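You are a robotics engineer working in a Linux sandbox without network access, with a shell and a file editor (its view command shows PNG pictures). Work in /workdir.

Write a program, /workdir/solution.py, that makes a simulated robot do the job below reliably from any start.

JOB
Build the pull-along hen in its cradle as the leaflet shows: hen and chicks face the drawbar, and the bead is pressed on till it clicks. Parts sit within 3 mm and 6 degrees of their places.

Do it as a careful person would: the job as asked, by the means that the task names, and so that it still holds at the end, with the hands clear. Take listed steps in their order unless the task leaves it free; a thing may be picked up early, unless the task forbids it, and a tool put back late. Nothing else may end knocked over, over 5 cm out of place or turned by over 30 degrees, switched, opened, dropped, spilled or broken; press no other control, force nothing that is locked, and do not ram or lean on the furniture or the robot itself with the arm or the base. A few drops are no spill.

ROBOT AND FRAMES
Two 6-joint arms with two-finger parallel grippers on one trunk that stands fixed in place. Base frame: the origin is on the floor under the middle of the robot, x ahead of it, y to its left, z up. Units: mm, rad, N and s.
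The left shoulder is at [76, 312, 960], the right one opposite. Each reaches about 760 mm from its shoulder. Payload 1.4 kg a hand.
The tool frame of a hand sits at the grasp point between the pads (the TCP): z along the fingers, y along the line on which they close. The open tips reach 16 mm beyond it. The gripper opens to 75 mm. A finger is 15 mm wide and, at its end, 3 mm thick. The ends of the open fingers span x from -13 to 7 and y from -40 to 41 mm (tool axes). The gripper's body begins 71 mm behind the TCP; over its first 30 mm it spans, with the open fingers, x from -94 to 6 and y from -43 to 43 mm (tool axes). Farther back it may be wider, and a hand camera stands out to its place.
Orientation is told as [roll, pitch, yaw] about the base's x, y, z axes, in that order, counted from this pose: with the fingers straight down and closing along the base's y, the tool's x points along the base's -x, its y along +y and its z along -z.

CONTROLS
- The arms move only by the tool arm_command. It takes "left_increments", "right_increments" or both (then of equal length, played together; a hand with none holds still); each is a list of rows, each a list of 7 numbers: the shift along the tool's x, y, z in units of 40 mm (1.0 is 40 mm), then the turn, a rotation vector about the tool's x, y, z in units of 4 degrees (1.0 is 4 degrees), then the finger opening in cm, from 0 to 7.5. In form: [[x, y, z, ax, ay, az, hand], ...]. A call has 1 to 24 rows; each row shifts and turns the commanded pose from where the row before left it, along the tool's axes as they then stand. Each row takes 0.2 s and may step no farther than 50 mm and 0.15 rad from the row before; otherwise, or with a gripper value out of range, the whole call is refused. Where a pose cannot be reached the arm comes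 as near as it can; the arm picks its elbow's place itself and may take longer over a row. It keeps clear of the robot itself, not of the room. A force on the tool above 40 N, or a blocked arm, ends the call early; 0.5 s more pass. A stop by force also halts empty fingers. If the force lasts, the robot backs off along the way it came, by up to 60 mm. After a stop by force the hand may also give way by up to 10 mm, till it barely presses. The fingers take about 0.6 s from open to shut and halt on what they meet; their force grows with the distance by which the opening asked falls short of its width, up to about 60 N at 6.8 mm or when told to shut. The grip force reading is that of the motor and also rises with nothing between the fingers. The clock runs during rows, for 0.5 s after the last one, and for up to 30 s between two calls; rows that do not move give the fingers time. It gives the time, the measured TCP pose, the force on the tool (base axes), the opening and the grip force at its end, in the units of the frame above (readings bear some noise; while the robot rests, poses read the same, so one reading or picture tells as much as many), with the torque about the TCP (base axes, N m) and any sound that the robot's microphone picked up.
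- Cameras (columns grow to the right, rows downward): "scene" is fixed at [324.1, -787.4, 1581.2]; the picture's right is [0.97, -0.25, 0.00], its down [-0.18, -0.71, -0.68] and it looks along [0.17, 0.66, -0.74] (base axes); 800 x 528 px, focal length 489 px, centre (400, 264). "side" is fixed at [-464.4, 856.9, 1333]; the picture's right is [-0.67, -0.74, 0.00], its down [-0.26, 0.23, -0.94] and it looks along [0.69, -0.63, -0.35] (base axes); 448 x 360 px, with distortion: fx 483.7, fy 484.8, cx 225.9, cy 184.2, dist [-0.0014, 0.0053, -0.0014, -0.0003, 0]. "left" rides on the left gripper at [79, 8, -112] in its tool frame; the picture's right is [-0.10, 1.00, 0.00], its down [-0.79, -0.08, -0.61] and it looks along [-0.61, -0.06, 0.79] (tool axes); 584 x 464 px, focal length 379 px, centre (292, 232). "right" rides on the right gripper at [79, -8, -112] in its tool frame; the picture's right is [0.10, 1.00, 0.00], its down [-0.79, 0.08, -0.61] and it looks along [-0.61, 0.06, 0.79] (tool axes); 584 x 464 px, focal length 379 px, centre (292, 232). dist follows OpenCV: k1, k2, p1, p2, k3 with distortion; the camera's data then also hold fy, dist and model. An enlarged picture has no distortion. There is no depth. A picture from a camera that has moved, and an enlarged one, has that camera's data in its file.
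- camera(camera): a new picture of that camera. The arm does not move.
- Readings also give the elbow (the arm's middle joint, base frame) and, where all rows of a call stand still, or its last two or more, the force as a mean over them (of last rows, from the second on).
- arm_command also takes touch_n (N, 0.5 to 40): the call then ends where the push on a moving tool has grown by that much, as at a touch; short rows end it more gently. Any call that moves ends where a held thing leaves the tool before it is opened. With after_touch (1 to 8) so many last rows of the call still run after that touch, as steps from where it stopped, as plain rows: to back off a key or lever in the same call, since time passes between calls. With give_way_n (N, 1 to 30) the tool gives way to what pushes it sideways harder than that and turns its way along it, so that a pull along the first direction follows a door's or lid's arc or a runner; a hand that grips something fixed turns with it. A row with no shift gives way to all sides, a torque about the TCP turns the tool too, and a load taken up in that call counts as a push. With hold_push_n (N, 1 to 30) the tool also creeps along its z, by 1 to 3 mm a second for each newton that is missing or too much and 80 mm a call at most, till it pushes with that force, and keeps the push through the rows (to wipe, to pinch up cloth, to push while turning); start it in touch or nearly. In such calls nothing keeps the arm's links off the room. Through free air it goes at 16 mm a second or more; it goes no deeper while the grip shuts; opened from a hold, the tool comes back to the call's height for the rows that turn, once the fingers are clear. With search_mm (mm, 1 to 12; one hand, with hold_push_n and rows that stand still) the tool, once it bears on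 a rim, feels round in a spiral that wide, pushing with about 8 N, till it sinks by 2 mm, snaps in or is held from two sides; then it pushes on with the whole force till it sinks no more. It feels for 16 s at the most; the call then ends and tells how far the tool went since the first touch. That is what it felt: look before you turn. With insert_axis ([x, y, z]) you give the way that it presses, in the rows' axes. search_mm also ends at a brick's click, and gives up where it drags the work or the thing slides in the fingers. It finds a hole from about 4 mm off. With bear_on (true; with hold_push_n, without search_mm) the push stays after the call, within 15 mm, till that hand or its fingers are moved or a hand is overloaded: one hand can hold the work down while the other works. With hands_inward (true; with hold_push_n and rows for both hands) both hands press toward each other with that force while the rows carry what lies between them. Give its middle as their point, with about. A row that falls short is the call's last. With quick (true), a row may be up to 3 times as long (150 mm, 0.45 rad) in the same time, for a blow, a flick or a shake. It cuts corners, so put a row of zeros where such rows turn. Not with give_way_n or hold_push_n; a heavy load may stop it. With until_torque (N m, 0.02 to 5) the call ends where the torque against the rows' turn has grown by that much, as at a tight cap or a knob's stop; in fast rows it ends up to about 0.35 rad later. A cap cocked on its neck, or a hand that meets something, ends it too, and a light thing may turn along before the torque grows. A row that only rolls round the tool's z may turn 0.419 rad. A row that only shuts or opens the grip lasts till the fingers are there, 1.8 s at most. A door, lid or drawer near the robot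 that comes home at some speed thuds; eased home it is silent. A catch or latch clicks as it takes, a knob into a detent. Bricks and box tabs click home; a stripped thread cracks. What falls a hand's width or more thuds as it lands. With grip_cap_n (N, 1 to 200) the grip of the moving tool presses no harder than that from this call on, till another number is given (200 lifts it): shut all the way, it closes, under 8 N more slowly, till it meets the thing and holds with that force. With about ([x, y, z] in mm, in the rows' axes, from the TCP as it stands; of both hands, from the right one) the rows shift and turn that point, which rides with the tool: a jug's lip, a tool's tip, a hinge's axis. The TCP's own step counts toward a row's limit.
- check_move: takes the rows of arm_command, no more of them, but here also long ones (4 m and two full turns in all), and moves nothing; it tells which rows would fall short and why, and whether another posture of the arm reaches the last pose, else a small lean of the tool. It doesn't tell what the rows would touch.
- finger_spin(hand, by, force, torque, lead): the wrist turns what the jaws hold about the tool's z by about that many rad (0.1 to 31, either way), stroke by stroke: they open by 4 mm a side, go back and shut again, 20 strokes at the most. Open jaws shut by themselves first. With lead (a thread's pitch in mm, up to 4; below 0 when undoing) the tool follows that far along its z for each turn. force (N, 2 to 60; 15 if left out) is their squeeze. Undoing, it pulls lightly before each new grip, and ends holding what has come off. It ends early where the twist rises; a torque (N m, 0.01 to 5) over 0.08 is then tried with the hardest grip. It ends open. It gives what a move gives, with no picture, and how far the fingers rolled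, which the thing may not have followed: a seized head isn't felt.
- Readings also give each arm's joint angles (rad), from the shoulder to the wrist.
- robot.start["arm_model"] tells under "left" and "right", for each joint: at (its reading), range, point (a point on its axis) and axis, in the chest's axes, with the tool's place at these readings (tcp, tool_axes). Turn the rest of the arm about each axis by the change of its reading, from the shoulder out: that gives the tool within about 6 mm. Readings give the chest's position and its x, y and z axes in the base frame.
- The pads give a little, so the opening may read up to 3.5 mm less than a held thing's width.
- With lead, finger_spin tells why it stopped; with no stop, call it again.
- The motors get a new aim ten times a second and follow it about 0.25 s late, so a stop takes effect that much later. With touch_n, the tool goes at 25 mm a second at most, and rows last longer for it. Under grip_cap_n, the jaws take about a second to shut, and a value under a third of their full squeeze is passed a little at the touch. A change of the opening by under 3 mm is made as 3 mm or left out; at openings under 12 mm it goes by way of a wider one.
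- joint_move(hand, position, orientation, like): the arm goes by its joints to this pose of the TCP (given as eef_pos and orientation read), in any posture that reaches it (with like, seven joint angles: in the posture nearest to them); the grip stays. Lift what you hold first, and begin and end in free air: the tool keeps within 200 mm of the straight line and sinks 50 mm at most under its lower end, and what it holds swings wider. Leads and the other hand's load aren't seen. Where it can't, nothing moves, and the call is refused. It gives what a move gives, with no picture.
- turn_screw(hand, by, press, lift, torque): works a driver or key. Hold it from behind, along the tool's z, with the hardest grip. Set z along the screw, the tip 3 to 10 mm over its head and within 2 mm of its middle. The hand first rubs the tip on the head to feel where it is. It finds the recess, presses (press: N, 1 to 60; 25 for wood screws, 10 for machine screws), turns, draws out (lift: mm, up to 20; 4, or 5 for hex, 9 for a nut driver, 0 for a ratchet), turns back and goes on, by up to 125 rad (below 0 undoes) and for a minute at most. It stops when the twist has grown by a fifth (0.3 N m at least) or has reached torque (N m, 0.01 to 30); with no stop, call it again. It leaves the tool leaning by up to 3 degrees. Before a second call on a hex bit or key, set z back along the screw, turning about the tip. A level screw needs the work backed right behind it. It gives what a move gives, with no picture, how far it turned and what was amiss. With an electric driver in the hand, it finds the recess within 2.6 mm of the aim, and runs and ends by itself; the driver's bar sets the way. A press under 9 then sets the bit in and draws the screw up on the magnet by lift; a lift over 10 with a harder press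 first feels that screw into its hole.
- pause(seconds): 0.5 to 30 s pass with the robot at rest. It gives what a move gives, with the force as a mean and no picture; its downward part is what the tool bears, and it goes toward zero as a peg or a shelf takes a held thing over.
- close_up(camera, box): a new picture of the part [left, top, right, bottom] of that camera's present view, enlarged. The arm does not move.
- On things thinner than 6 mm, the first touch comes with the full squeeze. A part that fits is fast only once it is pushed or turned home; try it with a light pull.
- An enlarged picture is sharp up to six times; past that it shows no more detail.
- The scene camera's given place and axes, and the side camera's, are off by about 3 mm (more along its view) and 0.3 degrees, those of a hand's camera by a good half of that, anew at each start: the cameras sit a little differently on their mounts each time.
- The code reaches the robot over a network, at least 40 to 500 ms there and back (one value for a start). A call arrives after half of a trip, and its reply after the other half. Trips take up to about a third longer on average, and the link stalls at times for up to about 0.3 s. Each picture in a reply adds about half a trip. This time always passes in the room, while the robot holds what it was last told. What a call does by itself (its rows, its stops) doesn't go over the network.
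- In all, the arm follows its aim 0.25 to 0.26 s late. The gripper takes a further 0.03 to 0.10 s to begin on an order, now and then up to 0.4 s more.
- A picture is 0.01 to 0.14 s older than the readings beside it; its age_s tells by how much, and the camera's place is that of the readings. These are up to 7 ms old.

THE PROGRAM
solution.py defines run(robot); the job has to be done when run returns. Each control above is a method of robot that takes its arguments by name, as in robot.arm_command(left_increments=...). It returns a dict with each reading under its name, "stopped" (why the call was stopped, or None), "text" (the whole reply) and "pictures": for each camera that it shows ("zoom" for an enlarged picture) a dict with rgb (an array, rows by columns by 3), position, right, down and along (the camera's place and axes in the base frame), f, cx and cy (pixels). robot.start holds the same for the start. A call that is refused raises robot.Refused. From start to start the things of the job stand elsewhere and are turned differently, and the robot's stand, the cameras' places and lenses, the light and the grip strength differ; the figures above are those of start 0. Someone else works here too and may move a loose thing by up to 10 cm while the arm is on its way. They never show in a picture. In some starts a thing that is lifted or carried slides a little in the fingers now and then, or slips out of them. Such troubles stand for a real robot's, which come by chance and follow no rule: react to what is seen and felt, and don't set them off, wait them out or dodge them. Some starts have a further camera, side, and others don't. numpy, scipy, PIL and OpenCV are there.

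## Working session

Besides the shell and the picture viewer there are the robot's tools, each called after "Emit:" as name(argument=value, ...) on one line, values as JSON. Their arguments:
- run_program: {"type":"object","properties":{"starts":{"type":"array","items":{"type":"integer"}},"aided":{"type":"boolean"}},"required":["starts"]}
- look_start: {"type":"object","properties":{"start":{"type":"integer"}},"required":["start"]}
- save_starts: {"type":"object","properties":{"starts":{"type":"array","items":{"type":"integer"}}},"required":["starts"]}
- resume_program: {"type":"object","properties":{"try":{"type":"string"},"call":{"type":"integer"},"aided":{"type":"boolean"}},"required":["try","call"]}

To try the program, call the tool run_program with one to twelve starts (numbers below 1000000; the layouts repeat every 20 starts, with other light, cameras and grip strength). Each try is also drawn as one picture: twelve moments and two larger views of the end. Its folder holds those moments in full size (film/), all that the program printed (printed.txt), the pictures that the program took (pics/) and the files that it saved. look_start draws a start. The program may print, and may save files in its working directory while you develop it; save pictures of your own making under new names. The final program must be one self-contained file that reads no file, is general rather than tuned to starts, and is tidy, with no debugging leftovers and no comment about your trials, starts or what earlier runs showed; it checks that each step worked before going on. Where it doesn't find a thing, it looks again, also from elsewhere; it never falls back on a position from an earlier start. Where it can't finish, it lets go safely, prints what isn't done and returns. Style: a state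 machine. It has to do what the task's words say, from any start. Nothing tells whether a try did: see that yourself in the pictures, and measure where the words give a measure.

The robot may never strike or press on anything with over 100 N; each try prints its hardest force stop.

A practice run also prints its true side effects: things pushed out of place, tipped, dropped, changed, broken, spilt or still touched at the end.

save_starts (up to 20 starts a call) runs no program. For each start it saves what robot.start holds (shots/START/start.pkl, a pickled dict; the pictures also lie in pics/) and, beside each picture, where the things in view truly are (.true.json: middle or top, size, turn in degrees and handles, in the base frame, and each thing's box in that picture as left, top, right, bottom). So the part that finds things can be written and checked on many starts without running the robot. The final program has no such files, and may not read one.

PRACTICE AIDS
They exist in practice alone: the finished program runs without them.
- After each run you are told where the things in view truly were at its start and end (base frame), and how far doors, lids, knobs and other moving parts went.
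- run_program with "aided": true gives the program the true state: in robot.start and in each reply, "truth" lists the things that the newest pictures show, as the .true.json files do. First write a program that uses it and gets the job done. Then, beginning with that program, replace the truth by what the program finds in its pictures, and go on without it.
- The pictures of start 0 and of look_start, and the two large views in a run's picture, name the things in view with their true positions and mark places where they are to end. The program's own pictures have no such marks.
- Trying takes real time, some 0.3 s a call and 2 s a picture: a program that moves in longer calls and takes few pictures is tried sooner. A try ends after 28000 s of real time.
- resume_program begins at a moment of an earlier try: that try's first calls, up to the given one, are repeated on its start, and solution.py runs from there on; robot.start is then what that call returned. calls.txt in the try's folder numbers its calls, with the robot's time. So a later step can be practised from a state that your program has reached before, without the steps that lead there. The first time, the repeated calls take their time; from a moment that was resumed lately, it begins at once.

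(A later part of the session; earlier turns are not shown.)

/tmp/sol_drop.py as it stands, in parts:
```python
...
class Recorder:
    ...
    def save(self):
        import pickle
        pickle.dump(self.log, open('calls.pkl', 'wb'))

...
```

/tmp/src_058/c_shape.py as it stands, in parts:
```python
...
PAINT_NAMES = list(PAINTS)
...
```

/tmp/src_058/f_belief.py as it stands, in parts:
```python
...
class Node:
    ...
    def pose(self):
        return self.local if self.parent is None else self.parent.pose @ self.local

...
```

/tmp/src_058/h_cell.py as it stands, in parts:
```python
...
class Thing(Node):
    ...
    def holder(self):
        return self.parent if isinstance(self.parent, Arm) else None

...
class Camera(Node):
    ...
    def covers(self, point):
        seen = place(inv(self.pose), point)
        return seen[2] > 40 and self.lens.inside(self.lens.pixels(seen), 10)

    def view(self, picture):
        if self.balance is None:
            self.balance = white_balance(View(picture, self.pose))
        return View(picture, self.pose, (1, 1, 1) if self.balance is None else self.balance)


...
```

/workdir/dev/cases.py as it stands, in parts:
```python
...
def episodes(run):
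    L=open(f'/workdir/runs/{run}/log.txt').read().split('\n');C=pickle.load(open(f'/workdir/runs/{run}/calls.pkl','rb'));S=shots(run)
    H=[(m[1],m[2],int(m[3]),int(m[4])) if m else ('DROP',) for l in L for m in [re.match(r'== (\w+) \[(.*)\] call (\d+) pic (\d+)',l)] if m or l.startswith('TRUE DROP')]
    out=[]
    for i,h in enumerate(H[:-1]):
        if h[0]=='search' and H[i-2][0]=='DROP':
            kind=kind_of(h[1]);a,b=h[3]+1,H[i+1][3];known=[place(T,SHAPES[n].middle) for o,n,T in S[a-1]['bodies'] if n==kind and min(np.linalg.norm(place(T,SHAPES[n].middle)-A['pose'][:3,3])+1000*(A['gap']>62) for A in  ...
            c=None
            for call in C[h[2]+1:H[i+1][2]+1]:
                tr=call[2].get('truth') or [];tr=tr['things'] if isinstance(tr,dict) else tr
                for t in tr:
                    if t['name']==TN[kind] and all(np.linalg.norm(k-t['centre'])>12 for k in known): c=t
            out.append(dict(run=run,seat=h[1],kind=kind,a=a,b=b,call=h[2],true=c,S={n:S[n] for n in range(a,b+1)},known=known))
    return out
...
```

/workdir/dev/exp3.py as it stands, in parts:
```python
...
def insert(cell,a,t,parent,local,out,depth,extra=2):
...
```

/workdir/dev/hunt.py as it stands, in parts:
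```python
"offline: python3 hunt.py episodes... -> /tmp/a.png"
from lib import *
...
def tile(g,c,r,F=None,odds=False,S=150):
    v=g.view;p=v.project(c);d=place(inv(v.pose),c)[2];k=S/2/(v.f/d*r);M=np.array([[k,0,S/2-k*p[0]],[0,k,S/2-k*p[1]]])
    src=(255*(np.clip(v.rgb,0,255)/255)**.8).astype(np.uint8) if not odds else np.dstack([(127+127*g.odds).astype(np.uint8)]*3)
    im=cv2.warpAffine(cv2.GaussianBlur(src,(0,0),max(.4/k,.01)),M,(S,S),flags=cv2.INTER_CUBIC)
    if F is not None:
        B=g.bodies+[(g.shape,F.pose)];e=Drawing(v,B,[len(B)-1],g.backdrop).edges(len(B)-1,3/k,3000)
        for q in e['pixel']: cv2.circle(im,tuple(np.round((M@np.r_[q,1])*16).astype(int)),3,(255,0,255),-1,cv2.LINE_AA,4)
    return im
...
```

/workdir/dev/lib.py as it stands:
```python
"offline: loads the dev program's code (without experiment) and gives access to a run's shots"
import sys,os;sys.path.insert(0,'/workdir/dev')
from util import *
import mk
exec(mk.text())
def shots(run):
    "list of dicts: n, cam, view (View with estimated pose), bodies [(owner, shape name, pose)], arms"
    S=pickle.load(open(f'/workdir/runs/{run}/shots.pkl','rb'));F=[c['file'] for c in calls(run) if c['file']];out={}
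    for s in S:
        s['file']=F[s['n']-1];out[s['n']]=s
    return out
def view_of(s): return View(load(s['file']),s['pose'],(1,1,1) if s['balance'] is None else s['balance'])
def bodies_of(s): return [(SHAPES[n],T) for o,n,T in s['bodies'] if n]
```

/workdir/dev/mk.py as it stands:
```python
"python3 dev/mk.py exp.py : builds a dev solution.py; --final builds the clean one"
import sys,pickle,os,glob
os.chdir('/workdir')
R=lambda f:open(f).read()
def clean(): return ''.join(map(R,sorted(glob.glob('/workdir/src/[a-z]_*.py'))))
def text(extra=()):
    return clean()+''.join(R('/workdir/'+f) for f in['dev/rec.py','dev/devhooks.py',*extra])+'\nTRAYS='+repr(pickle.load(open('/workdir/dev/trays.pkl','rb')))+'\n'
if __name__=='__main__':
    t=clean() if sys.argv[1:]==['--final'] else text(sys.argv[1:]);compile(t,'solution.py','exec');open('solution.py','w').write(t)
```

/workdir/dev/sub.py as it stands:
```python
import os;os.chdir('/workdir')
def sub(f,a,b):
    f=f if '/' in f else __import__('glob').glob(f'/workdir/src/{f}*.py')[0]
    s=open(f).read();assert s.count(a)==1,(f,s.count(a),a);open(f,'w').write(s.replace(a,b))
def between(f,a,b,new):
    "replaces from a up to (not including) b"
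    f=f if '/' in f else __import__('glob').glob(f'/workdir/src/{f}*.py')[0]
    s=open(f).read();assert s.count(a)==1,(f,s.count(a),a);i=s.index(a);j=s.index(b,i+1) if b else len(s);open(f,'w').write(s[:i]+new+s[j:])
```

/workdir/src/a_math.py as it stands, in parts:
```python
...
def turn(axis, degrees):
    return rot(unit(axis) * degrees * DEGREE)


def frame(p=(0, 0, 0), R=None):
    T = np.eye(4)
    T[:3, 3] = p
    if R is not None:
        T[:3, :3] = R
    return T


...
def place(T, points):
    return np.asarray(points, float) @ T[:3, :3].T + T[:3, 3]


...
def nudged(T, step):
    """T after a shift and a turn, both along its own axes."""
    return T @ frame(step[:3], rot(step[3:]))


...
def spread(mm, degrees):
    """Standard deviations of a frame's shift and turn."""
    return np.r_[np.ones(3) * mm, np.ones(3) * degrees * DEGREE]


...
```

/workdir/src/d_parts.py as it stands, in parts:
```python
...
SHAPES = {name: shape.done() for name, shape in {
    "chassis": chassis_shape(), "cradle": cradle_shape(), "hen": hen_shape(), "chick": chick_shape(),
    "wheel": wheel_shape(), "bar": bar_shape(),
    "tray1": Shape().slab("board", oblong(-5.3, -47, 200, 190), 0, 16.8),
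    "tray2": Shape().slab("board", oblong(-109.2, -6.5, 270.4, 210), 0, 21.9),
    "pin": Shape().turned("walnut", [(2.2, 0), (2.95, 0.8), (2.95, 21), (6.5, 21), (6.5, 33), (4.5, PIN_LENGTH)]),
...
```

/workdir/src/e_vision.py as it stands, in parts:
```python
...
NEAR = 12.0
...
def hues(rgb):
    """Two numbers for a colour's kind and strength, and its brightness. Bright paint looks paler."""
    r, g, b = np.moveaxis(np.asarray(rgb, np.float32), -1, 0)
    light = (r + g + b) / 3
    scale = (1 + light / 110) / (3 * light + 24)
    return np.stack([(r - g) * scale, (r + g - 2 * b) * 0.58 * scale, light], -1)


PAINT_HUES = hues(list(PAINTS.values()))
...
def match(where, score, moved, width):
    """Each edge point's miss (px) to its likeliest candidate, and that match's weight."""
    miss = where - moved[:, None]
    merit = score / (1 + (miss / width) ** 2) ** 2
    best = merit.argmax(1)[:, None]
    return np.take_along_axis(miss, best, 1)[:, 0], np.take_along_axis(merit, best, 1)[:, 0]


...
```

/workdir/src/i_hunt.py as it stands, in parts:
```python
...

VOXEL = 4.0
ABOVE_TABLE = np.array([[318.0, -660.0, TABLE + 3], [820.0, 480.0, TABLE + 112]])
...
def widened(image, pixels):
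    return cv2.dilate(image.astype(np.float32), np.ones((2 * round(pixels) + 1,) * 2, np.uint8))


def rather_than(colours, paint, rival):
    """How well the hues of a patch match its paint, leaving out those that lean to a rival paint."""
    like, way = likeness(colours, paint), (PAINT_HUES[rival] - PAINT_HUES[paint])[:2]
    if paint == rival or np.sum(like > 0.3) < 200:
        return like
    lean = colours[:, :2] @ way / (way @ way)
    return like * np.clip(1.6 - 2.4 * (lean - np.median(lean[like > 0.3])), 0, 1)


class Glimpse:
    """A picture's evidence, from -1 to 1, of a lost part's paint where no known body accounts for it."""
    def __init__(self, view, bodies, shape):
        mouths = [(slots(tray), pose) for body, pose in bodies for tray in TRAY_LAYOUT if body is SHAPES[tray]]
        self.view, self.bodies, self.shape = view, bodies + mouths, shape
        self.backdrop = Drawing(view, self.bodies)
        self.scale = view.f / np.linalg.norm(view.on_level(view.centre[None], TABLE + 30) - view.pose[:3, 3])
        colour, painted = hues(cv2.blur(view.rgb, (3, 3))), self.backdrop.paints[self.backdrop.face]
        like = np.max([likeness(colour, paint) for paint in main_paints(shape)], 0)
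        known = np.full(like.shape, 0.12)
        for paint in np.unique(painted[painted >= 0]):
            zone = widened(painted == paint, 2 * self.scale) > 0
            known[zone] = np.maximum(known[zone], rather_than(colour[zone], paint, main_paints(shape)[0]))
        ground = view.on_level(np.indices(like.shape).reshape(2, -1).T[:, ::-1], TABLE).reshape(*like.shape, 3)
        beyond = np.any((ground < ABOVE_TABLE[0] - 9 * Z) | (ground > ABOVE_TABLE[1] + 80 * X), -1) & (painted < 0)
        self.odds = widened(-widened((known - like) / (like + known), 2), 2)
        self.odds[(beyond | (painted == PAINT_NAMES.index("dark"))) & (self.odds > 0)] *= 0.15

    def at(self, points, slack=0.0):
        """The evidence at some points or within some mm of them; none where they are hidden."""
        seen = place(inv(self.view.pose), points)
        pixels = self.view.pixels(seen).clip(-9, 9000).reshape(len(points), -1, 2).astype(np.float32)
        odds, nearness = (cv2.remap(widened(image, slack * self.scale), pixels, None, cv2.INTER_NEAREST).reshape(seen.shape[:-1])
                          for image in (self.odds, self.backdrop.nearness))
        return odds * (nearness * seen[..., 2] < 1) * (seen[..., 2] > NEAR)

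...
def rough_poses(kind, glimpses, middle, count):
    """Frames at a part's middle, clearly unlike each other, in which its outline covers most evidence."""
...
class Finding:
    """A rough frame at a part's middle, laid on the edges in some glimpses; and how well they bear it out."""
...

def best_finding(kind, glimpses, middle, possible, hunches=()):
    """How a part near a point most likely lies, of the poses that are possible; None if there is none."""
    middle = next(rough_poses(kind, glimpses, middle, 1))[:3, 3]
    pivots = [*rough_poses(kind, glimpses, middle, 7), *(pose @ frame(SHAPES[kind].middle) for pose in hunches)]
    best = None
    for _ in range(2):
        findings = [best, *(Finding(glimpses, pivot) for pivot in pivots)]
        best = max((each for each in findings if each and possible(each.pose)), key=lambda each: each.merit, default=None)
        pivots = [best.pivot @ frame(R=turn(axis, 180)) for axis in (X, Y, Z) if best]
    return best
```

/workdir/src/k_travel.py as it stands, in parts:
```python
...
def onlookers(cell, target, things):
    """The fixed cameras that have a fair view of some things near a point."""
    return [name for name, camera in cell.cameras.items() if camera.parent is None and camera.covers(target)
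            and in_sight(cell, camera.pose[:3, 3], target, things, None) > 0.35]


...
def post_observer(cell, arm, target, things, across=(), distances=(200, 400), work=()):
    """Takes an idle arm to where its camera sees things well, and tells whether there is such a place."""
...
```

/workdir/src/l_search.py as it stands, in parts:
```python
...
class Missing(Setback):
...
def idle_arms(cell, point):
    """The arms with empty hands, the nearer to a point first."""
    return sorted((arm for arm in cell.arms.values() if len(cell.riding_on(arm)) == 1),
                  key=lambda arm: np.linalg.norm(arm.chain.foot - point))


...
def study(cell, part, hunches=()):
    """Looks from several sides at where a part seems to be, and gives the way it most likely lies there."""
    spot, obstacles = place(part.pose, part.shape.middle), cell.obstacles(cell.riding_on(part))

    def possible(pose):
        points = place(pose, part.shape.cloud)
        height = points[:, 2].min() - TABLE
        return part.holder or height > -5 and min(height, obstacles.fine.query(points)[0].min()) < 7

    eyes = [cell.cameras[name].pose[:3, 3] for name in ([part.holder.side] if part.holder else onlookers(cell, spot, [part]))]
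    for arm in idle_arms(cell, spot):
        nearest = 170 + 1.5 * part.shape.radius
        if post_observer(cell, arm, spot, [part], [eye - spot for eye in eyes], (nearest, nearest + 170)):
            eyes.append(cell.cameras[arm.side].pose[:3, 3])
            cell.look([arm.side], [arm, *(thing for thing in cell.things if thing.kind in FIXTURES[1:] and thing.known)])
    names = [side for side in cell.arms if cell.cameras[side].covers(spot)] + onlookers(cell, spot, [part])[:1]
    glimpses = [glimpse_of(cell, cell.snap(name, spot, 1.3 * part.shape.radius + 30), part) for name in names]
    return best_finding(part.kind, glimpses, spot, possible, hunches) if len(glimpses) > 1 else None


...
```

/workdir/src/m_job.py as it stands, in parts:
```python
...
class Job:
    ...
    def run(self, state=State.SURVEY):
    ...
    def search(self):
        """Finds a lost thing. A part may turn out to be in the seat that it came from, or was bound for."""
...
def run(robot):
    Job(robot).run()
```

```bash
cd /workdir; python3 dev/dr.py 059 500; grep -c Traceback runs/059*/log.txt; grep -h "TRUE STUDY" runs/059*/log.txt | cut -c12-190 | sed 's/  */ /g;s/\. / /g;s/\.\]/]/g'
```

```text
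059_start41
 [rear left linchpin] 379 drop[522 13 856 ] |  found[350 -69 746 ] ..ok
 [front left linchpin] 609 drop[496 65 852 ] |  found[527 113 750 ] | 674 PUSH: arm was stopped: stopped in row 8 (l ..ok
 [drawbar] 711 drop[451 288 801 ] |  found[397 304 745 ] ..ok
 [bead] 786 drop[450 215 788 ] |  found[470 185 752 ] ..ok
 [hen] 902 drop[ 651 -297 906 ] | 905 SEARCH: nowhere to be seen x2 |  FAIL ..FAIL
 [first chick] 1102 drop[ 539 -146 879 ] |  found[452 -91 747 ] ..ok
 [second chick] 1260 drop[ 462 -361 882 ] |  found[ 403 -442 762 ] ..ok
059_start42
 [rear left wheel] 111 drop[634 183 847 ] |  found[597 253 769 ] ..ok
 [rear right linchpin] 278 drop[607 45 855 ] |  found[611 70 744 ] ..ok
 [rear left linchpin] 391 drop[584 238 814 ] |  found[584 219 764 ] | 477 APPROACH: arm was stopped: stopped in row  ..ok
 [front right linchpin] 573 drop[658 145 863 ] |  found[584 159 746 ] ..ok
 [drawbar] 745 drop[537 105 855 ] |  found[540 158 745 ] ..ok
 [bead] 814 drop[535 69 860 ] | 818 SEARCH: nowhere to be seen x2 |  FAIL ..FAIL
 [hen] 886 drop[539 17 969 ] |  found[546 -27 820 ] ..ok
 [right wing] 963 drop[ 498 -342 854 ] |  found[ 523 -321 745 ] ..ok
 [blue feather] 1178 drop[ 633 -333 915 ] |  found[ 707 -347 743 ] | 1195 SLIDE |  found[ 707 -346 745 ] | 1222 SLIDE |  found[ 707 -347 745 ] | 1250 SLIDE |  found[ 710 -350 745 ] | 1276 SLIDE |  found[ 710 -350 745 ] | 1302 SLIDE |  found[ 709 -342 745 ] | 1329 SLIDE |  found[ 712 -343 745 ] | 1355 SLIDE |  found[ 709 -344 745 ] |  FAIL ..FAIL
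 [orange feather] 1392 drop[ 624 -287 922 ] |  found[ 629 -223 746 ] | 1427 SLIDE |  found[ 634 -226 745 ] | 1452 SLIDE |  found[ 636 -227 745 ] | 1477 SLIDE |  found[ 636 -231 745 ] | 1507 SLIDE |  found[ 638 -236 745 ] ..ok
 [teal feather] 1651 GRASP: not where it was |  found[ 565 -386 785 ] | 1672 drop[ 471 -153 844 ] |  found[ 507 -158 776 ] | 1734 REACH: not where it was | 1741 PUT_DOWN |  found[430 -29 750 ] ..ok
 [comb] 1820 drop[ 624 -154 948 ] |  found[ 697 -213 749 ] | 1835 SLIDE |  found[ 689 -220 745 ] | 1862 SLIDE |  found[ 691 -221 746 ] | 1893 SLIDE |  found[ 685 -227 745 ] | 1921 SLIDE |  found[ 685 -227 745 ] | 1951 SLIDE |  found[ 685 -226 745 ] | 1981 SLIDE |  found[ 679 -232 746 ] | 2008 SLIDE |  found[ 677 -235 745 ] |  FAIL ..FAIL
 [second chick] 2084 drop[ 537 -368 864 ] |  found[ 535 -431 769 ] ..ok
runs/059_start41/log.txt:0
runs/059_start42/log.txt:0
pin [358 -72 751] pic 121 -> [350 -69 746] up [ 1 0.06 -0 ] sure 0.75 rival 0.08 cpu 4
pin [334 -60 747] pic 129 -> [350 -69 746] up [ 1 -0.06 0 ] sure 0.74 rival 0.15 cpu 4
pin [358 -72 751] pic 134 -> [350 -69 746] up [ 0.76 0.64 -0 ] sure 0.74 rival -0.14 cpu 4
pin [ 590 -124 755] pic 141 -> [ 590 -109 761] up [-0.75 -0.29 0.6 ] sure 0.00 rival -2.21 cpu 4
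pin [ 594 -144 771] pic 145 -> [ 590 -126 766] up [0.12 0.39 0.91] sure 0.11 rival 0.59 cpu 4
pin [518 44 763] pic 153 -> [522 38 758] up [ 0.91 0.41 -0.04] sure 0.09 rival -0.87 cpu 5
pin held [350 -65 767] pic 163 -> [350 -66 768] up [-1 -0.07 -0.01] sure 1.35 rival 0.21 moved [ 1.19 0.43 0.59 -0.3 -0.78 -0.14] cpu 3
pin [526 116 755] pic 208 -> [527 113 750] up [-0.28 -0.83 0.48] sure 1.31 rival 0.49 cpu 4
pin held [527 114 771] pic 215 -> [526 114 771] up [0.23 0.85 0.47] sure 1.04 rival 0.47 moved [-0.53 0.06 0.04 -0.07 0.21 -4 ] cpu 4
bar [402 296 751] pic 245 -> [397 304 745] up [ 0 0 -1] sure 1.46 rival 0.51 cpu 5
bar held [396 303 765] pic 251 -> [396 303 764] up [-0 -0 1] sure 1.43 rival 0.51 moved [ 0.73 -0.4 0.96 -0.82 -0.43 0.07] cpu 4
bead [466 184 751] pic 274 -> [470 185 752] up [ 0.03 0.13 -0.99] sure 0.96 rival 0.75 cpu 5
bead held [473 184 772] pic 281 -> [472 184 772] up [ 0.02 0.12 -0.99] sure 0.71 rival 0.86 moved [ 0.26 1.01 -0.18 -1.19 -0 -0.51] cpu 4
hen [ 614 -384 807] pic 317 -> [ 601 -391 775] up [-0.92 0.07 0.38] sure -0.22 rival 2.59 cpu 8
hen [ 626 -448 799] pic 322 -> [ 607 -377 804] up [ 0.85 -0.48 0.2 ] sure 0.08 rival -0.92 cpu 8
hen [ 562 -344 807] pic 329 -> [ 601 -388 787] up [ 0.41 -0.77 0.48] sure 0.00 rival -45.52 cpu 9
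hen [ 566 -424 787] pic 334 -> [ 603 -370 775] up [-0.96 -0.27 -0.11] sure -0.09 rival 4.42 cpu 8
hen [ 618 -324 835] pic 342 -> [ 607 -394 797] up [ 0.8 -0.51 0.3 ] sure 0.13 rival -0.28 cpu 9
hen [ 614 -332 767] pic 347 -> [ 601 -376 817] up [ 0.7 -0.56 -0.43] sure -0.18 rival 2.79 cpu 10
hen [ 566 -280 823] pic 354 -> [ 577 -358 828] up [-0.57 -0.71 -0.41] sure -0.46 rival 1.98 cpu 10
hen [ 562 -396 847] pic 359 -> [ 608 -388 801] up [ 0.86 -0.48 0.14] sure 0.20 rival -0.36 cpu 9
hen [550 192 791] pic 367 -> [575 200 766] up [ 0.91 -0.34 0.25] sure -0.88 rival 1.05 cpu 8
hen [490 220 787] pic 372 -> [549 220 762] up [ 1 0 -0] sure -0.87 rival 1.20 cpu 8
hen [562 192 787] pic 380 None cpu 7
hen [506 224 775] pic 385 -> [544 219 762] up [-0.99 0.1 -0.1 ] sure -0.69 rival 1.38 cpu 8
hen [566 256 771] pic 393 None cpu 7
hen [506 156 783] pic 398 -> [557 190 766] up [ 0.91 -0.34 0.25] sure -0.94 rival 1.01 cpu 9
hen [ 554 -308 819] pic 406 -> [ 609 -383 797] up [-0.76 0.04 0.64] sure 0.17 rival -0.42 cpu 8
hen [ 598 -388 803] pic 416 -> [ 599 -393 787] up [ 0.48 -0.72 0.49] sure -0.02 rival 26.55 cpu 9
hen [ 638 -436 783] pic 421 -> [ 605 -375 795] up [-0.87 0.46 0.16] sure -0.19 rival 2.63 cpu 9
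chick [458 -88 759] pic 432 -> [452 -91 747] up [ 1 -0 -0] sure 0.69 rival -0.19 cpu 6
chick [ 466 -120 747] pic 437 -> [453 -91 751] up [ 0.96 -0.2 0.22] sure -0.08 rival 8.16 cpu 6
chick [438 -60 751] pic 445 -> [452 -91 747] up [ 1 -0 -0] sure 0.46 rival -0.61 cpu 5
chick [426 -96 747] pic 450 -> [452 -91 747] up [ 1 -0 -0] sure 0.59 rival -0.43 cpu 5
chick [458 -88 759] pic 458 -> [452 -91 747] up [ 1 -0 -0] sure 0.62 rival -0.55 cpu 6
chick held [450 -90 767] pic 471 -> [450 -90 767] up [1 0 0] sure 1.06 rival 0.07 moved [-0.4 0.3 -0.09 -0.19 -0.22 0.21] cpu 6
chick [ 402 -436 767] pic 506 -> [ 418 -429 764] up [ 0.84 -0.09 0.53] sure -1.16 rival 1.37 cpu 5
chick [ 394 -460 743] pic 511 -> [ 402 -442 762] up [ 0.83 0.06 -0.55] sure 0.44 rival -0.55 cpu 5
chick [ 430 -456 775] pic 519 -> [ 403 -442 762] up [ 0.83 0.06 -0.55] sure 1.18 rival 0.27 cpu 5
chick held [ 401 -442 784] pic 526 -> [ 401 -442 783] up [ 0.84 0.07 -0.54] sure 0.89 rival 0.02 moved [-0.64 0.11 0.2 0.1 -0.06 0.15] cpu 5
wheel [598 232 771] pic 48 -> [597 253 769] up [-1 0 0] sure 1.27 rival -0.07 cpu 7
wheel held [597 253 787] pic 55 -> [595 253 786] up [-1 -0.01 0 ] sure 1.00 rival -0.39 moved [ 0.8 1.53 -0.21 0.02 0.1 0.02] cpu 7
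pin [610 64 755] pic 107 -> [611 70 744] up [-0.48 -0.88 0 ] sure 1.44 rival 0.67 cpu 4
pin held [612 69 769] pic 114 -> [613 70 767] up [-0.47 -0.88 0.01] sure 1.34 rival 0.88 moved [ 0.42 2.34 -0.73 0.58 0.71 -0.14] cpu 4
pin [582 228 763] pic 145 -> [584 219 764] up [0.33 0.95 0 ] sure 1.23 rival 0.53 cpu 5
pin held [584 220 785] pic 152 -> [584 220 786] up [-0.36 -0.93 0 ] sure 1.16 rival 0.42 moved [ 0.01 0.28 -0.1 0.53 0.2 2.16] cpu 4
pin [586 148 751] pic 202 -> [584 159 746] up [0.39 0.92 0 ] sure 1.51 rival 0.51 cpu 4
pin held [583 160 766] pic 209 -> [583 159 767] up [0.93 0.37 0.02] sure 1.26 rival 0.68 moved [ 0.28 0.35 0.6 -0.9 -0.16 -3.19] cpu 4
bar [538 148 763] pic 252 -> [540 158 745] up [-0 -0 -1] sure 1.42 rival 0.61 cpu 6
bar held [540 157 764] pic 258 -> [539 158 764] up [-0 0 1] sure 1.36 rival 0.63 moved [ 0.39 0.57 -0.17 0.01 -0.07 -0.01] cpu 4
hen [550 -32 819] pic 314 -> [546 -27 820] up [ 0.96 -0.21 0.19] sure 1.21 rival 0.30 cpu 9
hen held [543 -28 831] pic 321 -> [542 -28 831] up [ 0.95 -0.24 0.2 ] sure 1.21 rival 0.03 moved [-0.02 -0.39 0.13 -0.04 0.03 -0.04] cpu 9
wing [ 514 -312 759] pic 344 -> [ 523 -321 745] up [ 1 -0 0] sure 1.37 rival 0.57 cpu 7
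wing held [ 523 -322 767] pic 351 -> [ 523 -322 766] up [1 0 0] sure 1.28 rival 0.75 moved [-1.15 -0.52 0.03 -0.25 0.09 0.07] cpu 6
blue [ 690 -344 755] pic 411 -> [ 707 -347 743] up [ 1 -0.01 -0.02] sure 1.15 rival 0.44 cpu 5
blue [ 690 -348 759] pic 419 -> [ 707 -346 745] up [ 1 -0.01 0 ] sure 1.09 rival 0.16 cpu 4
blue [ 694 -344 751] pic 428 -> [ 707 -347 745] up [ 1 -0.01 0.01] sure 1.13 rival 0.09 cpu 5
blue [ 690 -352 759] pic 436 -> [ 710 -350 745] up [ 1 -0.01 0 ] sure 1.07 rival 0.15 cpu 4
blue [ 694 -344 755] pic 444 -> [ 710 -350 745] up [ 1 -0 0.01] sure 1.07 rival 0.14 cpu 4
blue [ 698 -340 751] pic 453 -> [ 709 -342 745] up [ 1 -0.01 0 ] sure 1.16 rival 0.04 cpu 5
blue [ 690 -344 759] pic 461 -> [ 712 -343 745] up [ 1 -0.01 0 ] sure 1.08 rival 0.11 cpu 4
blue [ 686 -336 763] pic 467 -> [ 709 -344 745] up [ 1 -0.01 0 ] sure 1.21 rival 0.18 cpu 4
orange [ 638 -208 755] pic 477 -> [ 624 -218 751] up [ 1 -0.01 -0 ] sure 0.00 rival 0.59 cpu 4
orange [ 618 -240 763] pic 481 -> [ 627 -221 749] up [0.27 0.86 0.44] sure 0.00 rival 0.98 cpu 4
orange [ 630 -216 791] pic 489 -> [ 629 -223 746] up [ 1 -0.01 -0 ] sure 1.04 rival 0.21 cpu 14
orange [ 646 -216 755] pic 497 -> [ 634 -226 745] up [ 1 -0 -0] sure 1.06 rival 0.29 cpu 5
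orange [ 650 -220 751] pic 505 -> [ 636 -227 745] up [ 1 0 -0] sure 0.99 rival 0.30 cpu 4
orange [ 634 -236 767] pic 514 -> [ 636 -231 745] up [ 1 -0 -0] sure 1.03 rival 0.31 cpu 5
orange [ 642 -236 755] pic 522 -> [ 638 -236 745] up [ 1 0 -0] sure 1.00 rival 0.36 cpu 5
orange held [ 638 -236 765] pic 529 -> [ 637 -237 764] up [ 1 -0.01 -0 ] sure 0.80 rival -0.03 moved [-0.8 1.34 -0.71 -0.21 -0.12 -0.03] cpu 4
teal [ 502 -156 767] pic 590 -> [ 507 -158 776] up [-0.4 0 0.92] sure 1.09 rival 0.30 cpu 5
teal held [ 504 -161 797] pic 597 -> [ 509 -161 797] up [-0.43 -0.03 0.9 ] sure 0.70 rival 0.60 moved [ 4.19 0.02 2.31 -0.46 -0.91 0.89] cpu 5
teal [422 -24 751] pic 615 -> [430 -29 750] up [ 0 -1 0.01] sure 0.90 rival 0.32 cpu 5
teal held [431 -29 772] pic 622 -> [431 -29 771] up [-0.01 -1 0.01] sure 0.77 rival 0.67 moved [ 0.19 0.48 -0.52 -0.41 -0.25 0.11] cpu 4
comb [ 694 -216 759] pic 645 -> [ 697 -213 749] up [-1 -0.01 -0.01] sure 1.23 rival 0.93 cpu 5
comb [ 694 -224 751] pic 654 -> [ 689 -220 745] up [-1 -0 -0.01] sure 1.25 rival 0.94 cpu 4
comb [ 678 -220 751] pic 663 -> [ 691 -221 746] up [-1 -0 -0.01] sure 1.27 rival 0.93 cpu 6
comb [ 678 -232 751] pic 672 -> [ 685 -227 745] up [-1 -0 -0.01] sure 1.25 rival 0.95 cpu 6
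comb [ 674 -228 751] pic 681 -> [ 685 -227 745] up [-1 0 -0.01] sure 1.28 rival 0.94 cpu 6
comb [ 674 -224 755] pic 690 -> [ 685 -226 745] up [-1 -0 0] sure 1.21 rival 0.96 cpu 6
comb [ 678 -232 755] pic 699 -> [ 679 -232 746] up [-1 -0 -0.01] sure 1.27 rival 0.93 cpu 6
comb [ 670 -232 759] pic 708 -> [ 677 -235 745] up [-1 -0 -0.01] sure 1.25 rival 0.96 cpu 6
chick [ 530 -428 775] pic 732 -> [ 535 -431 769] up [-1 -0 -0] sure 1.24 rival 0.22 cpu 6
chick held [ 534 -431 792] pic 739 -> [ 535 -431 791] up [-1 -0.01 0 ] sure 1.17 rival 0.39 moved [ 1.15 0.18 0.66 -0.46 -0.44 0.27] cpu 5
```

```bash
cd /workdir && grep "^==" runs/059_start42/log.txt | tail -1; python3 - <<'E'
import re,collections
c=collections.Counter();n=collections.Counter();prev=None
for l in open('/workdir/runs/059_start42/log.txt'):
    m=re.match(r'== (\w+) .* cpu (\d+)',l)
    if m:
        if prev: c[prev[1]]+=int(m[2])-int(prev[2]);n[prev[1]]+=1
        prev=m
print([(k,v,n[k]) for k,v in c.most_common(6)])
E
cat > dev/st.py <<'E'
"st.py RUN:pic ... -> montage of studies"
import sys,cv2,numpy as np,glob
T=[]
for a in sys.argv[1:]:
    if ':' in a: run,a=a.split(':')
    T.append(cv2.imread(glob.glob(f'/workdir/runs/{run.replace("_","_start")}/study_{int(a):04d}.png')[0]))
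T+=[T[0]*0]*(-len(T)%3);cv2.imwrite('/tmp/a.png',np.vstack([np.hstack(T[i:i+3]) for i in range(0,len(T),3)]))
E
rm -f /tmp/a.png; python3 dev/st.py 059_41:121 274 281 317 322 342 359 432 437 506 511 059_42:477 590 597 615
```

```text
== finish [] call 2220 pic 777 cpu 1200
[('search', 287, 34), ('approach', 253, 34), ('choose', 228, 56), ('reach', 129, 49), ('route', 112, 49), ('examine', 61, 11)]
```

View /tmp/a.png

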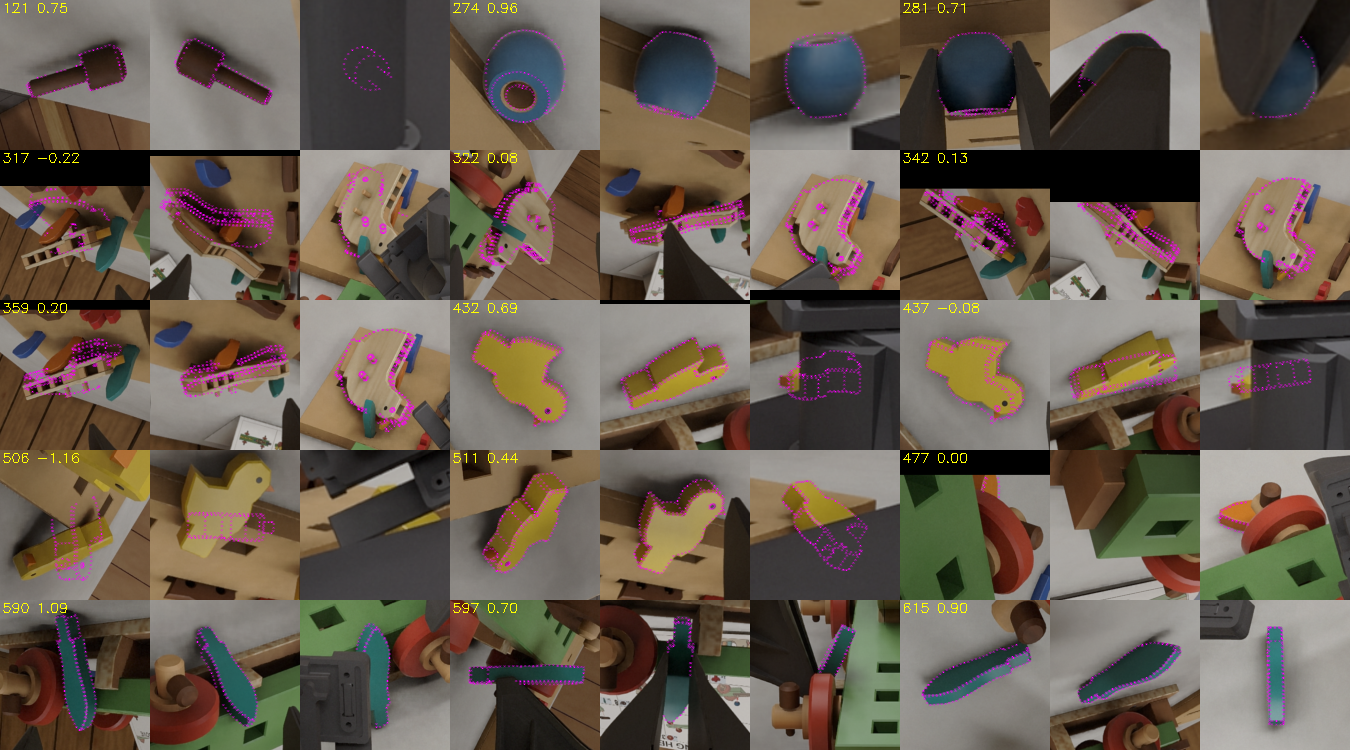

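```bash
cd /workdir/dev && python3 - <<'E'
from sub import *
f='/workdir/src/i_hunt.py'
sub(f,'''        self.odds[(beyond | (painted == PAINT_NAMES.index("dark"))) & (self.odds > 0)] *= 0.15
''','''        self.odds[(beyond | (painted == PAINT_NAMES.index("dark"))) & (self.odds > 0)] *= 0.15
        if view.pose[2, 3] > OVERHEAD:
            # From up there, a wide patch of dark grey is the robot standing in the way.
            lively = (np.linalg.norm(colour[..., :2], axis=-1) > 0.1) | (colour[..., 2] > 105)
            self.backdrop.nearness[widened(1 - widened(lively, 3 * self.scale), 5 * self.scale) > 0] = 1 / NEAR
''')
sub(f,"VOXEL = 4.0","VOXEL, OVERHEAD = 4.0, 1250.0")
between(f,"def best_finding",None,'''def best_finding(kind, glimpses, middle, possible, hunches=()):
    """How a part near a point most likely lies, of the poses that are possible; None if there is none."""
    random, best = np.random.default_rng(0), None

    def starts():
        yield from rough_poses(kind, glimpses, next(rough_poses(kind, glimpses, middle, 1))[:3, 3], 7)
        yield from (pose @ frame(SHAPES[kind].middle) for pose in hunches)
        for step in random.normal(0, spread(2, 6), (12, 6)):
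            if best and -0.4 < best.sureness < 1:
                yield nudged(best.pivot, step)
        yield from [best.pivot @ frame(R=turn(axis, 180)) for axis in (X, Y, Z) if best]

    for k, pivot in enumerate(starts()):
        finding = Finding(np.roll(glimpses, k), pivot)
        if possible(finding.pose) and (best is None or finding.merit > best.merit):
            best = finding
    return best
''')
E
cat > t52.py <<'E'
"t52.py RUN:pic ... re-runs the pose search on recorded studies"
from hunt import *
rows=[];_F=Finding.__init__;L=[]
def F_(s,*a): _F(s,*a);L.append(s.sureness)
Finding.__init__=F_
for a in sys.argv[1:]:
    if ':' in a: run,a=a.split(':');run=run.replace('_','_start');S=shots(run);log=open(f'/workdir/runs/{run}/log.txt').read()
    import re
    m=re.search(r'TRUE STUDY (\w+) (held)? \[(.*?)\] pic '+a+r'\b',log);kind=m[1];c=np.array(m[3].split(),float);n=int(a);ns=[n]
    while len(ns)<3 and S[ns[0]-1]['cam'] not in[S[k]['cam'] for k in ns]: ns.insert(0,ns[0]-1)
    shape=SHAPES[kind];G=[Glimpse(view_of(S[k]),[(SHAPES[b],T) for o,b,T in S[k]['bodies'] if b and not(b==kind and np.linalg.norm(place(T,shape.middle)-c)<shape.radius+5)],shape) for k in ns]
    t=time.time();L.clear();F=best_finding(kind,G,c,lambda p:True);print(a,kind,F.pivot[:3,3].round(),F.pose[2,:3],f'{F.sureness:.2f} t {time.time()-t:.0f}',np.array(L).round(1),flush=True)
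    row=[tile(g,F.pivot[:3,3],shape.radius*1.15+6,F) for g in G]+[tile(g,F.pivot[:3,3],shape.radius*1.15+6,odds=True) for g in G];rows.append(np.hstack((row+[row[0]*0]*6)[:6]))
Image.fromarray(np.vstack(rows)).save(os.environ.get('OUT','/tmp/a.png'))
E
export OMP_NUM_THREADS=1 OPENBLAS_NUM_THREADS=1; rm -f /tmp/a.png; (OUT=/tmp/b.png python3 t52.py 059_41:121 432 437 506 511 406 416 >/tmp/b.txt 2>&1 &); python3 t52.py 059_41:317 322 329 342 359; sleep 5; cat /tmp/b.txt
```

```text
317 hen [ 608. -388.  787.] [-0.95  0.03  0.31] -0.21 t 16 [-0.3 -0.3 -0.5 -0.3 -0.4 -0.3 -0.2 -0.2 -0.3 -0.3 -0.3 -0.3 -0.3 -0.3 -0.3 -0.3 -0.3 -0.3 -0.3 -0.2 -0.3 -0.3]
322 hen [ 618. -413.  777.] [-0.28  0.8   0.53] -0.07 t 15 [-0.4 -0.2 -0.2 -0.2 -0.4 -0.1 -0.1 -0.1 -0.1 -0.2 -0.3 -0.1 -0.3 -0.3 -0.1 -0.2 -0.2 -0.1 -0.2 -0.5 -0.5 -0.5]
329 hen [ 605. -389.  803.] [ 0.73 -0.58  0.36] 1.08 t 9 [ 0.  -0.2 -0.2 -0.4 -0.3 -0.1 -0.2  0.1  0.1  0.3  1.1 -0.1 -0.3 -0.1]
342 hen [ 605. -388.  803.] [ 0.73 -0.58  0.36] 1.07 t 9 [ 0.1 -0.4 -0.3 -0.  -0.3  0.  -0.3  0.5  1.1  0.1  0.3  0.1]
359 hen [ 607. -391.  802.] [ 0.75 -0.62  0.25] 0.42 t 13 [-0.4  0.  -0.3 -0.4 -0.3 -0.4 -0.1 -0.  -0.1 -0.2  0.1  0.1  0.1 -0.1  0.3  0.2  0.3  0.4  0.1  0.1 -0.2 -0. ]
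121 pin [350. -69. 746.] [ 1.    0.08 -0.  ] 0.76 t 6 [ 0.8  0.   0.1  0.1 -0.2 -0.3 -0.4  0.7  0.7  0.7  0.7  0.7  0.7  0.7  0.7  0.7  0.7  0.8  0.7 -0.1 -0.2  0.7]
432 chick [452. -91. 747.] [ 1. -0. -0.] 0.69 t 8 [ 0.7 -0.1 -0.4 -0.3 -0.4 -0.5 -0.3  0.7  0.7  0.7  0.7  0.7  0.7  0.7  0.7  0.7  0.7  0.7  0.7 -0.3 -0.2 -0.2]
437 chick [452. -91. 746.] [ 1. -0. -0.] 0.64 t 8 [-0.1 -0.4 -0.5 -0.6 -0.5 -0.3 -0.5 -0.3 -0.2 -0.1 -0.2 -0.1 -0.2 -0.1 -0.2 -0.1  0.6  0.6  0.6 -0.4 -0.4 -0.2]
506 chick [ 418. -429.  764.] [ 0.84 -0.09  0.53] -1.16 t 4 [-0.6 -0.8 -1.2 -1.1 -1.2 -1.3 -0.6 -1.4 -1.2 -1.3]
511 chick [ 402. -442.  762.] [ 0.83  0.06 -0.55] 0.44 t 8 [-0.5  0.4 -0.5 -0.6 -0.5 -0.5 -0.6  0.4 -0.   0.4  0.4  0.   0.4  0.4 -0.4  0.4  0.4 -0.   0.4 -0.6 -0.7 -0.2]
406 hen [ 623. -387.  789.] [ 0.65 -0.05 -0.76] 0.07 t 12 [-0.3 -0.4 -0.1 -0.2 -0.5 -0.2 -0.1 -0.  -0.1 -0.1 -0.   0.   0.  -0.  -0.1 -0.1  0.1 -0.1 -0.2 -0.2 -0.1 -0. ]
416 hen [ 605. -388.  803.] [ 0.73 -0.58  0.36] 1.12 t 8 [-0.3  0.3 -0.3 -0.3 -0.3 -0.3 -0.2  1.1 -0.2 -0.2 -0. ]
```

View /tmp/a.png

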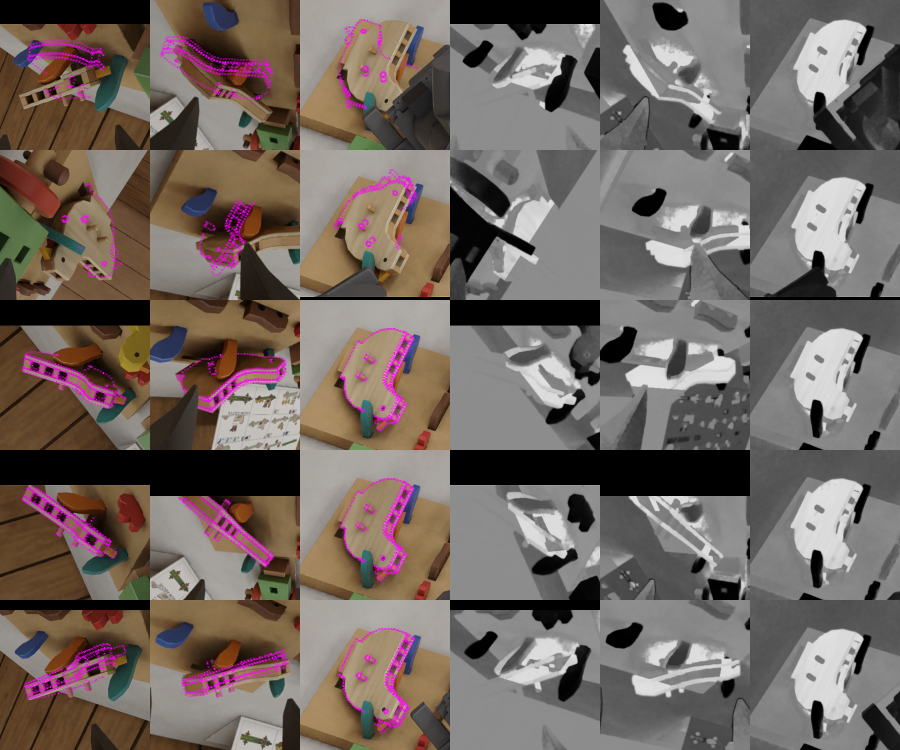

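```bash
cd /workdir/dev && python3 - <<'E'
from lib import *
S=shots('059_start41')
for n in (121,432,437,506,511,317):
    v=view_of(S[n]);h=hues(cv2.blur(v.rgb,(3,3)));H,W=h.shape[:2];c=h[H//2+20:H//2+80,W//2+20:W//2+80].reshape(-1,3);print(n,S[n]['cam'],v.pose[2,3].round(),c.mean(0),c.std(0),S[n]['balance'])
E
```

```text
121 side 1218.0 [ 0.02 -0.   47.47] [0.   0.01 7.49] [0.88 0.94 0.95]
432 side 1220.0 [ 0.02  0.   29.99] [0.01 0.01 4.02] [0.88 0.94 0.95]
437 side 1220.0 [ 0.02 -0.   37.13] [0.   0.01 5.3 ] [0.88 0.94 0.95]
506 side 1219.0 [ 0.02 -0.   49.11] [0.   0.   0.92] [0.88 0.94 0.95]
511 side 1219.0 [ 0.03  0.   39.68] [0.   0.   1.01] [0.88 0.94 0.95]
317 scene 1738.0 [  0.15   0.3  116.13] [ 0.09  0.09 20.37] [1.04 1.08 1.14]
```

```bash
cd /workdir/dev && python3 - <<'E'
from sub import *
f='/workdir/src/i_hunt.py'
between(f,"        if view.pose[2, 3] > OVERHEAD:","    def at(self","\n")
sub(f,"VOXEL, OVERHEAD = 4.0, 1250.0","VOXEL = 4.0")
sub(f,'''    return like * np.clip(1.6 - 2.4 * (lean - np.median(lean[like > 0.3])), 0, 1)''',
'''    lit = colours[:, 2] > 0.65 * np.median(colours[like > 0.3, 2]) * PAINT_HUES[rival, 2] / PAINT_HUES[paint, 2]
    return like * np.clip(1.6 - 2.4 * lit * (lean - np.median(lean[like > 0.3])), 0, 1)''')
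sub(f,"leaving out those that lean to a rival paint","leaving out lit ones that lean to a rival paint")
sub('l_','''    eyes = [cell.cameras[name].pose[:3, 3] for name in ([part.holder.side] if part.holder else onlookers(cell, spot, [part]))]
    for arm in idle_arms(cell, spot):
        nearest = 170 + 1.5 * part.shape.radius
        if post_observer(cell, arm, spot, [part], [eye - spot for eye in eyes], (nearest, nearest + 170)):
            eyes.append(cell.cameras[arm.side].pose[:3, 3])
''','''    across = [cell.cameras[part.holder.side].pose[:3, 3] - spot] if part.holder else [X, Y]
    for arm in idle_arms(cell, spot):
        nearest = 170 + 1.5 * part.shape.radius
        if post_observer(cell, arm, spot, [part], across, (nearest, nearest + 170)):
            across.append(cell.cameras[arm.side].pose[:3, 3] - spot)
''')
sub('l_','''    names = [side for side in cell.arms if cell.cameras[side].covers(spot)] + onlookers(cell, spot, [part])[:1]
''','''    names = [name for name in (*cell.arms, "scene") if cell.cameras[name].covers(spot)]
''')
sub('/workdir/dev/t52.py',"for k in ns]\n    t=","for k in ns if S[k]['cam']!='side']\n    t=")
E
export OMP_NUM_THREADS=1 OPENBLAS_NUM_THREADS=1; rm -f /tmp/a.png; (OUT=/tmp/b.png python3 t52.py 059_41:121 437 506 511 406 416 421 059_42:145 344 >/tmp/b.txt 2>&1 &); python3 t52.py 059_41:317 322 329 334 342 359; sleep 2; cat /tmp/b.txt
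```

```text
317 hen [ 605. -388.  804.] [ 0.73 -0.58  0.36] 1.12 t 7 [ 1.1 -0.  -0.5 -0.1 -0.4 -0.   0.  -0.1 -0.  -0. ]
322 hen [ 601. -378.  798.] [-0.72  0.1   0.69] 0.12 t 13 [-0.2 -0.1 -0.4 -0.1 -0.4 -0.1 -0.2 -0.  -0.3 -0.1  0.1  0.1  0.  -0.1 -0.1 -0.1  0.1  0.  -0.1 -0.3 -0.3 -0.3]
329 hen [ 605. -389.  803.] [ 0.73 -0.58  0.36] 1.07 t 7 [ 0.9  0.6 -0.1 -0.2  0.  -0.2 -0.4  1.1 -0.2 -0.1 -0.1]
334 hen [ 605. -389.  804.] [ 0.73 -0.58  0.36] 1.13 t 7 [ 0.  -0.  -0.5 -0.1  0.1  0.3 -0.3  1.1 -0.1 -0.1 -0.1]
342 hen [ 601. -376.  798.] [-0.73  0.08  0.68] 0.40 t 14 [-0.  -0.1 -0.4 -0.2 -0.5 -0.  -0.5  0.2 -0.   0.3  0.1 -0.   0.4 -0.1  0.1 -0.   0.   0.4 -0.1 -0.2 -0.1 -0.2]
359 hen [ 604. -381.  791.] [-0.67  0.05  0.74] 0.18 t 13 [ 0.  -0.2 -0.3 -0.3  0.  -0.4 -0.4  0.1 -0.1  0.1  0.1  0.   0.   0.   0.1  0.   0.1  0.2 -0.   0.  -0.1 -0.3]
121 pin [350. -69. 746.] [-0.75 -0.66 -0.  ] 1.39 t 2 [1.4 0.9 0.5 0.2 0.5 0.  0.1 0.2 0.1 1.4]
437 chick [451. -90. 747.] [ 1.    0.01 -0.03] 0.47 t 6 [ 0.3  0.3 -0.1  0.  -0.1  0.  -0.3  0.3  0.2  0.2  0.3  0.3  0.3  0.   0.1  0.3 -0.1  0.2  0.1  0.   0.5 -0.1]
506 chick [ 403. -440.  762.] [ 0.84  0.13 -0.52] 0.04 t 6 [-0.5 -0.4 -0.5 -0.  -0.7 -0.7 -0.6  0.   0.  -0.1 -0.1 -0.  -0.1 -0.4 -0.  -0.  -0.  -0.  -0.1 -0.5 -0.5 -0.4]
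511 chick [ 405. -437.  764.] [0.74 0.51 0.43] -0.33 t 6 [-0.4 -0.3 -0.5 -0.5 -0.6 -0.5 -0.4 -0.3 -0.3 -0.4 -0.4 -0.5 -0.4 -0.5 -0.5 -0.4 -0.5 -0.3 -0.6 -0.5 -0.5 -0.5]
406 hen [ 601. -372.  797.] [-0.74  0.02  0.67] 0.36 t 13 [-0.1 -0.1 -0.4 -0.3  0.3  0.  -0.4  0.2  0.4  0.2  0.1  0.4  0.1  0.3  0.1  0.2  0.2  0.2  0.1 -0.2 -0.1 -0.3]
416 hen [ 605. -388.  803.] [ 0.73 -0.58  0.36] 1.10 t 7 [-0.   1.1 -0.1 -0.2 -0.1 -0.3 -0.3 -0.1 -0.2 -0.3]
421 hen [ 605. -389.  804.] [ 0.73 -0.58  0.36] 1.09 t 8 [-0.4  0.5 -0.3 -0.3 -0.1 -0.  -0.3  0.5 -0.   1.1 -0.1  0.  -0.3]
145 pin [584. 219. 764.] [-0.84  0.54  0.  ] 1.06 t 3 [1.1 0.5 0.2 0.7 0.4 0.  0.3 0.  0.  1.1]
344 wing [ 523. -321.  745.] [ 1. -0.  0.] 1.37 t 5 [1.4 0.7 0.6 0.5 0.6 0.5 0.4 0.6 0.8 0.6]
```

```bash
cd /workdir/dev && python3 -c "
import cv2;a=cv2.imread('/tmp/b.png');cv2.imwrite('/tmp/a.png',a[150:600,:600])"
```

```text
(no output)
```

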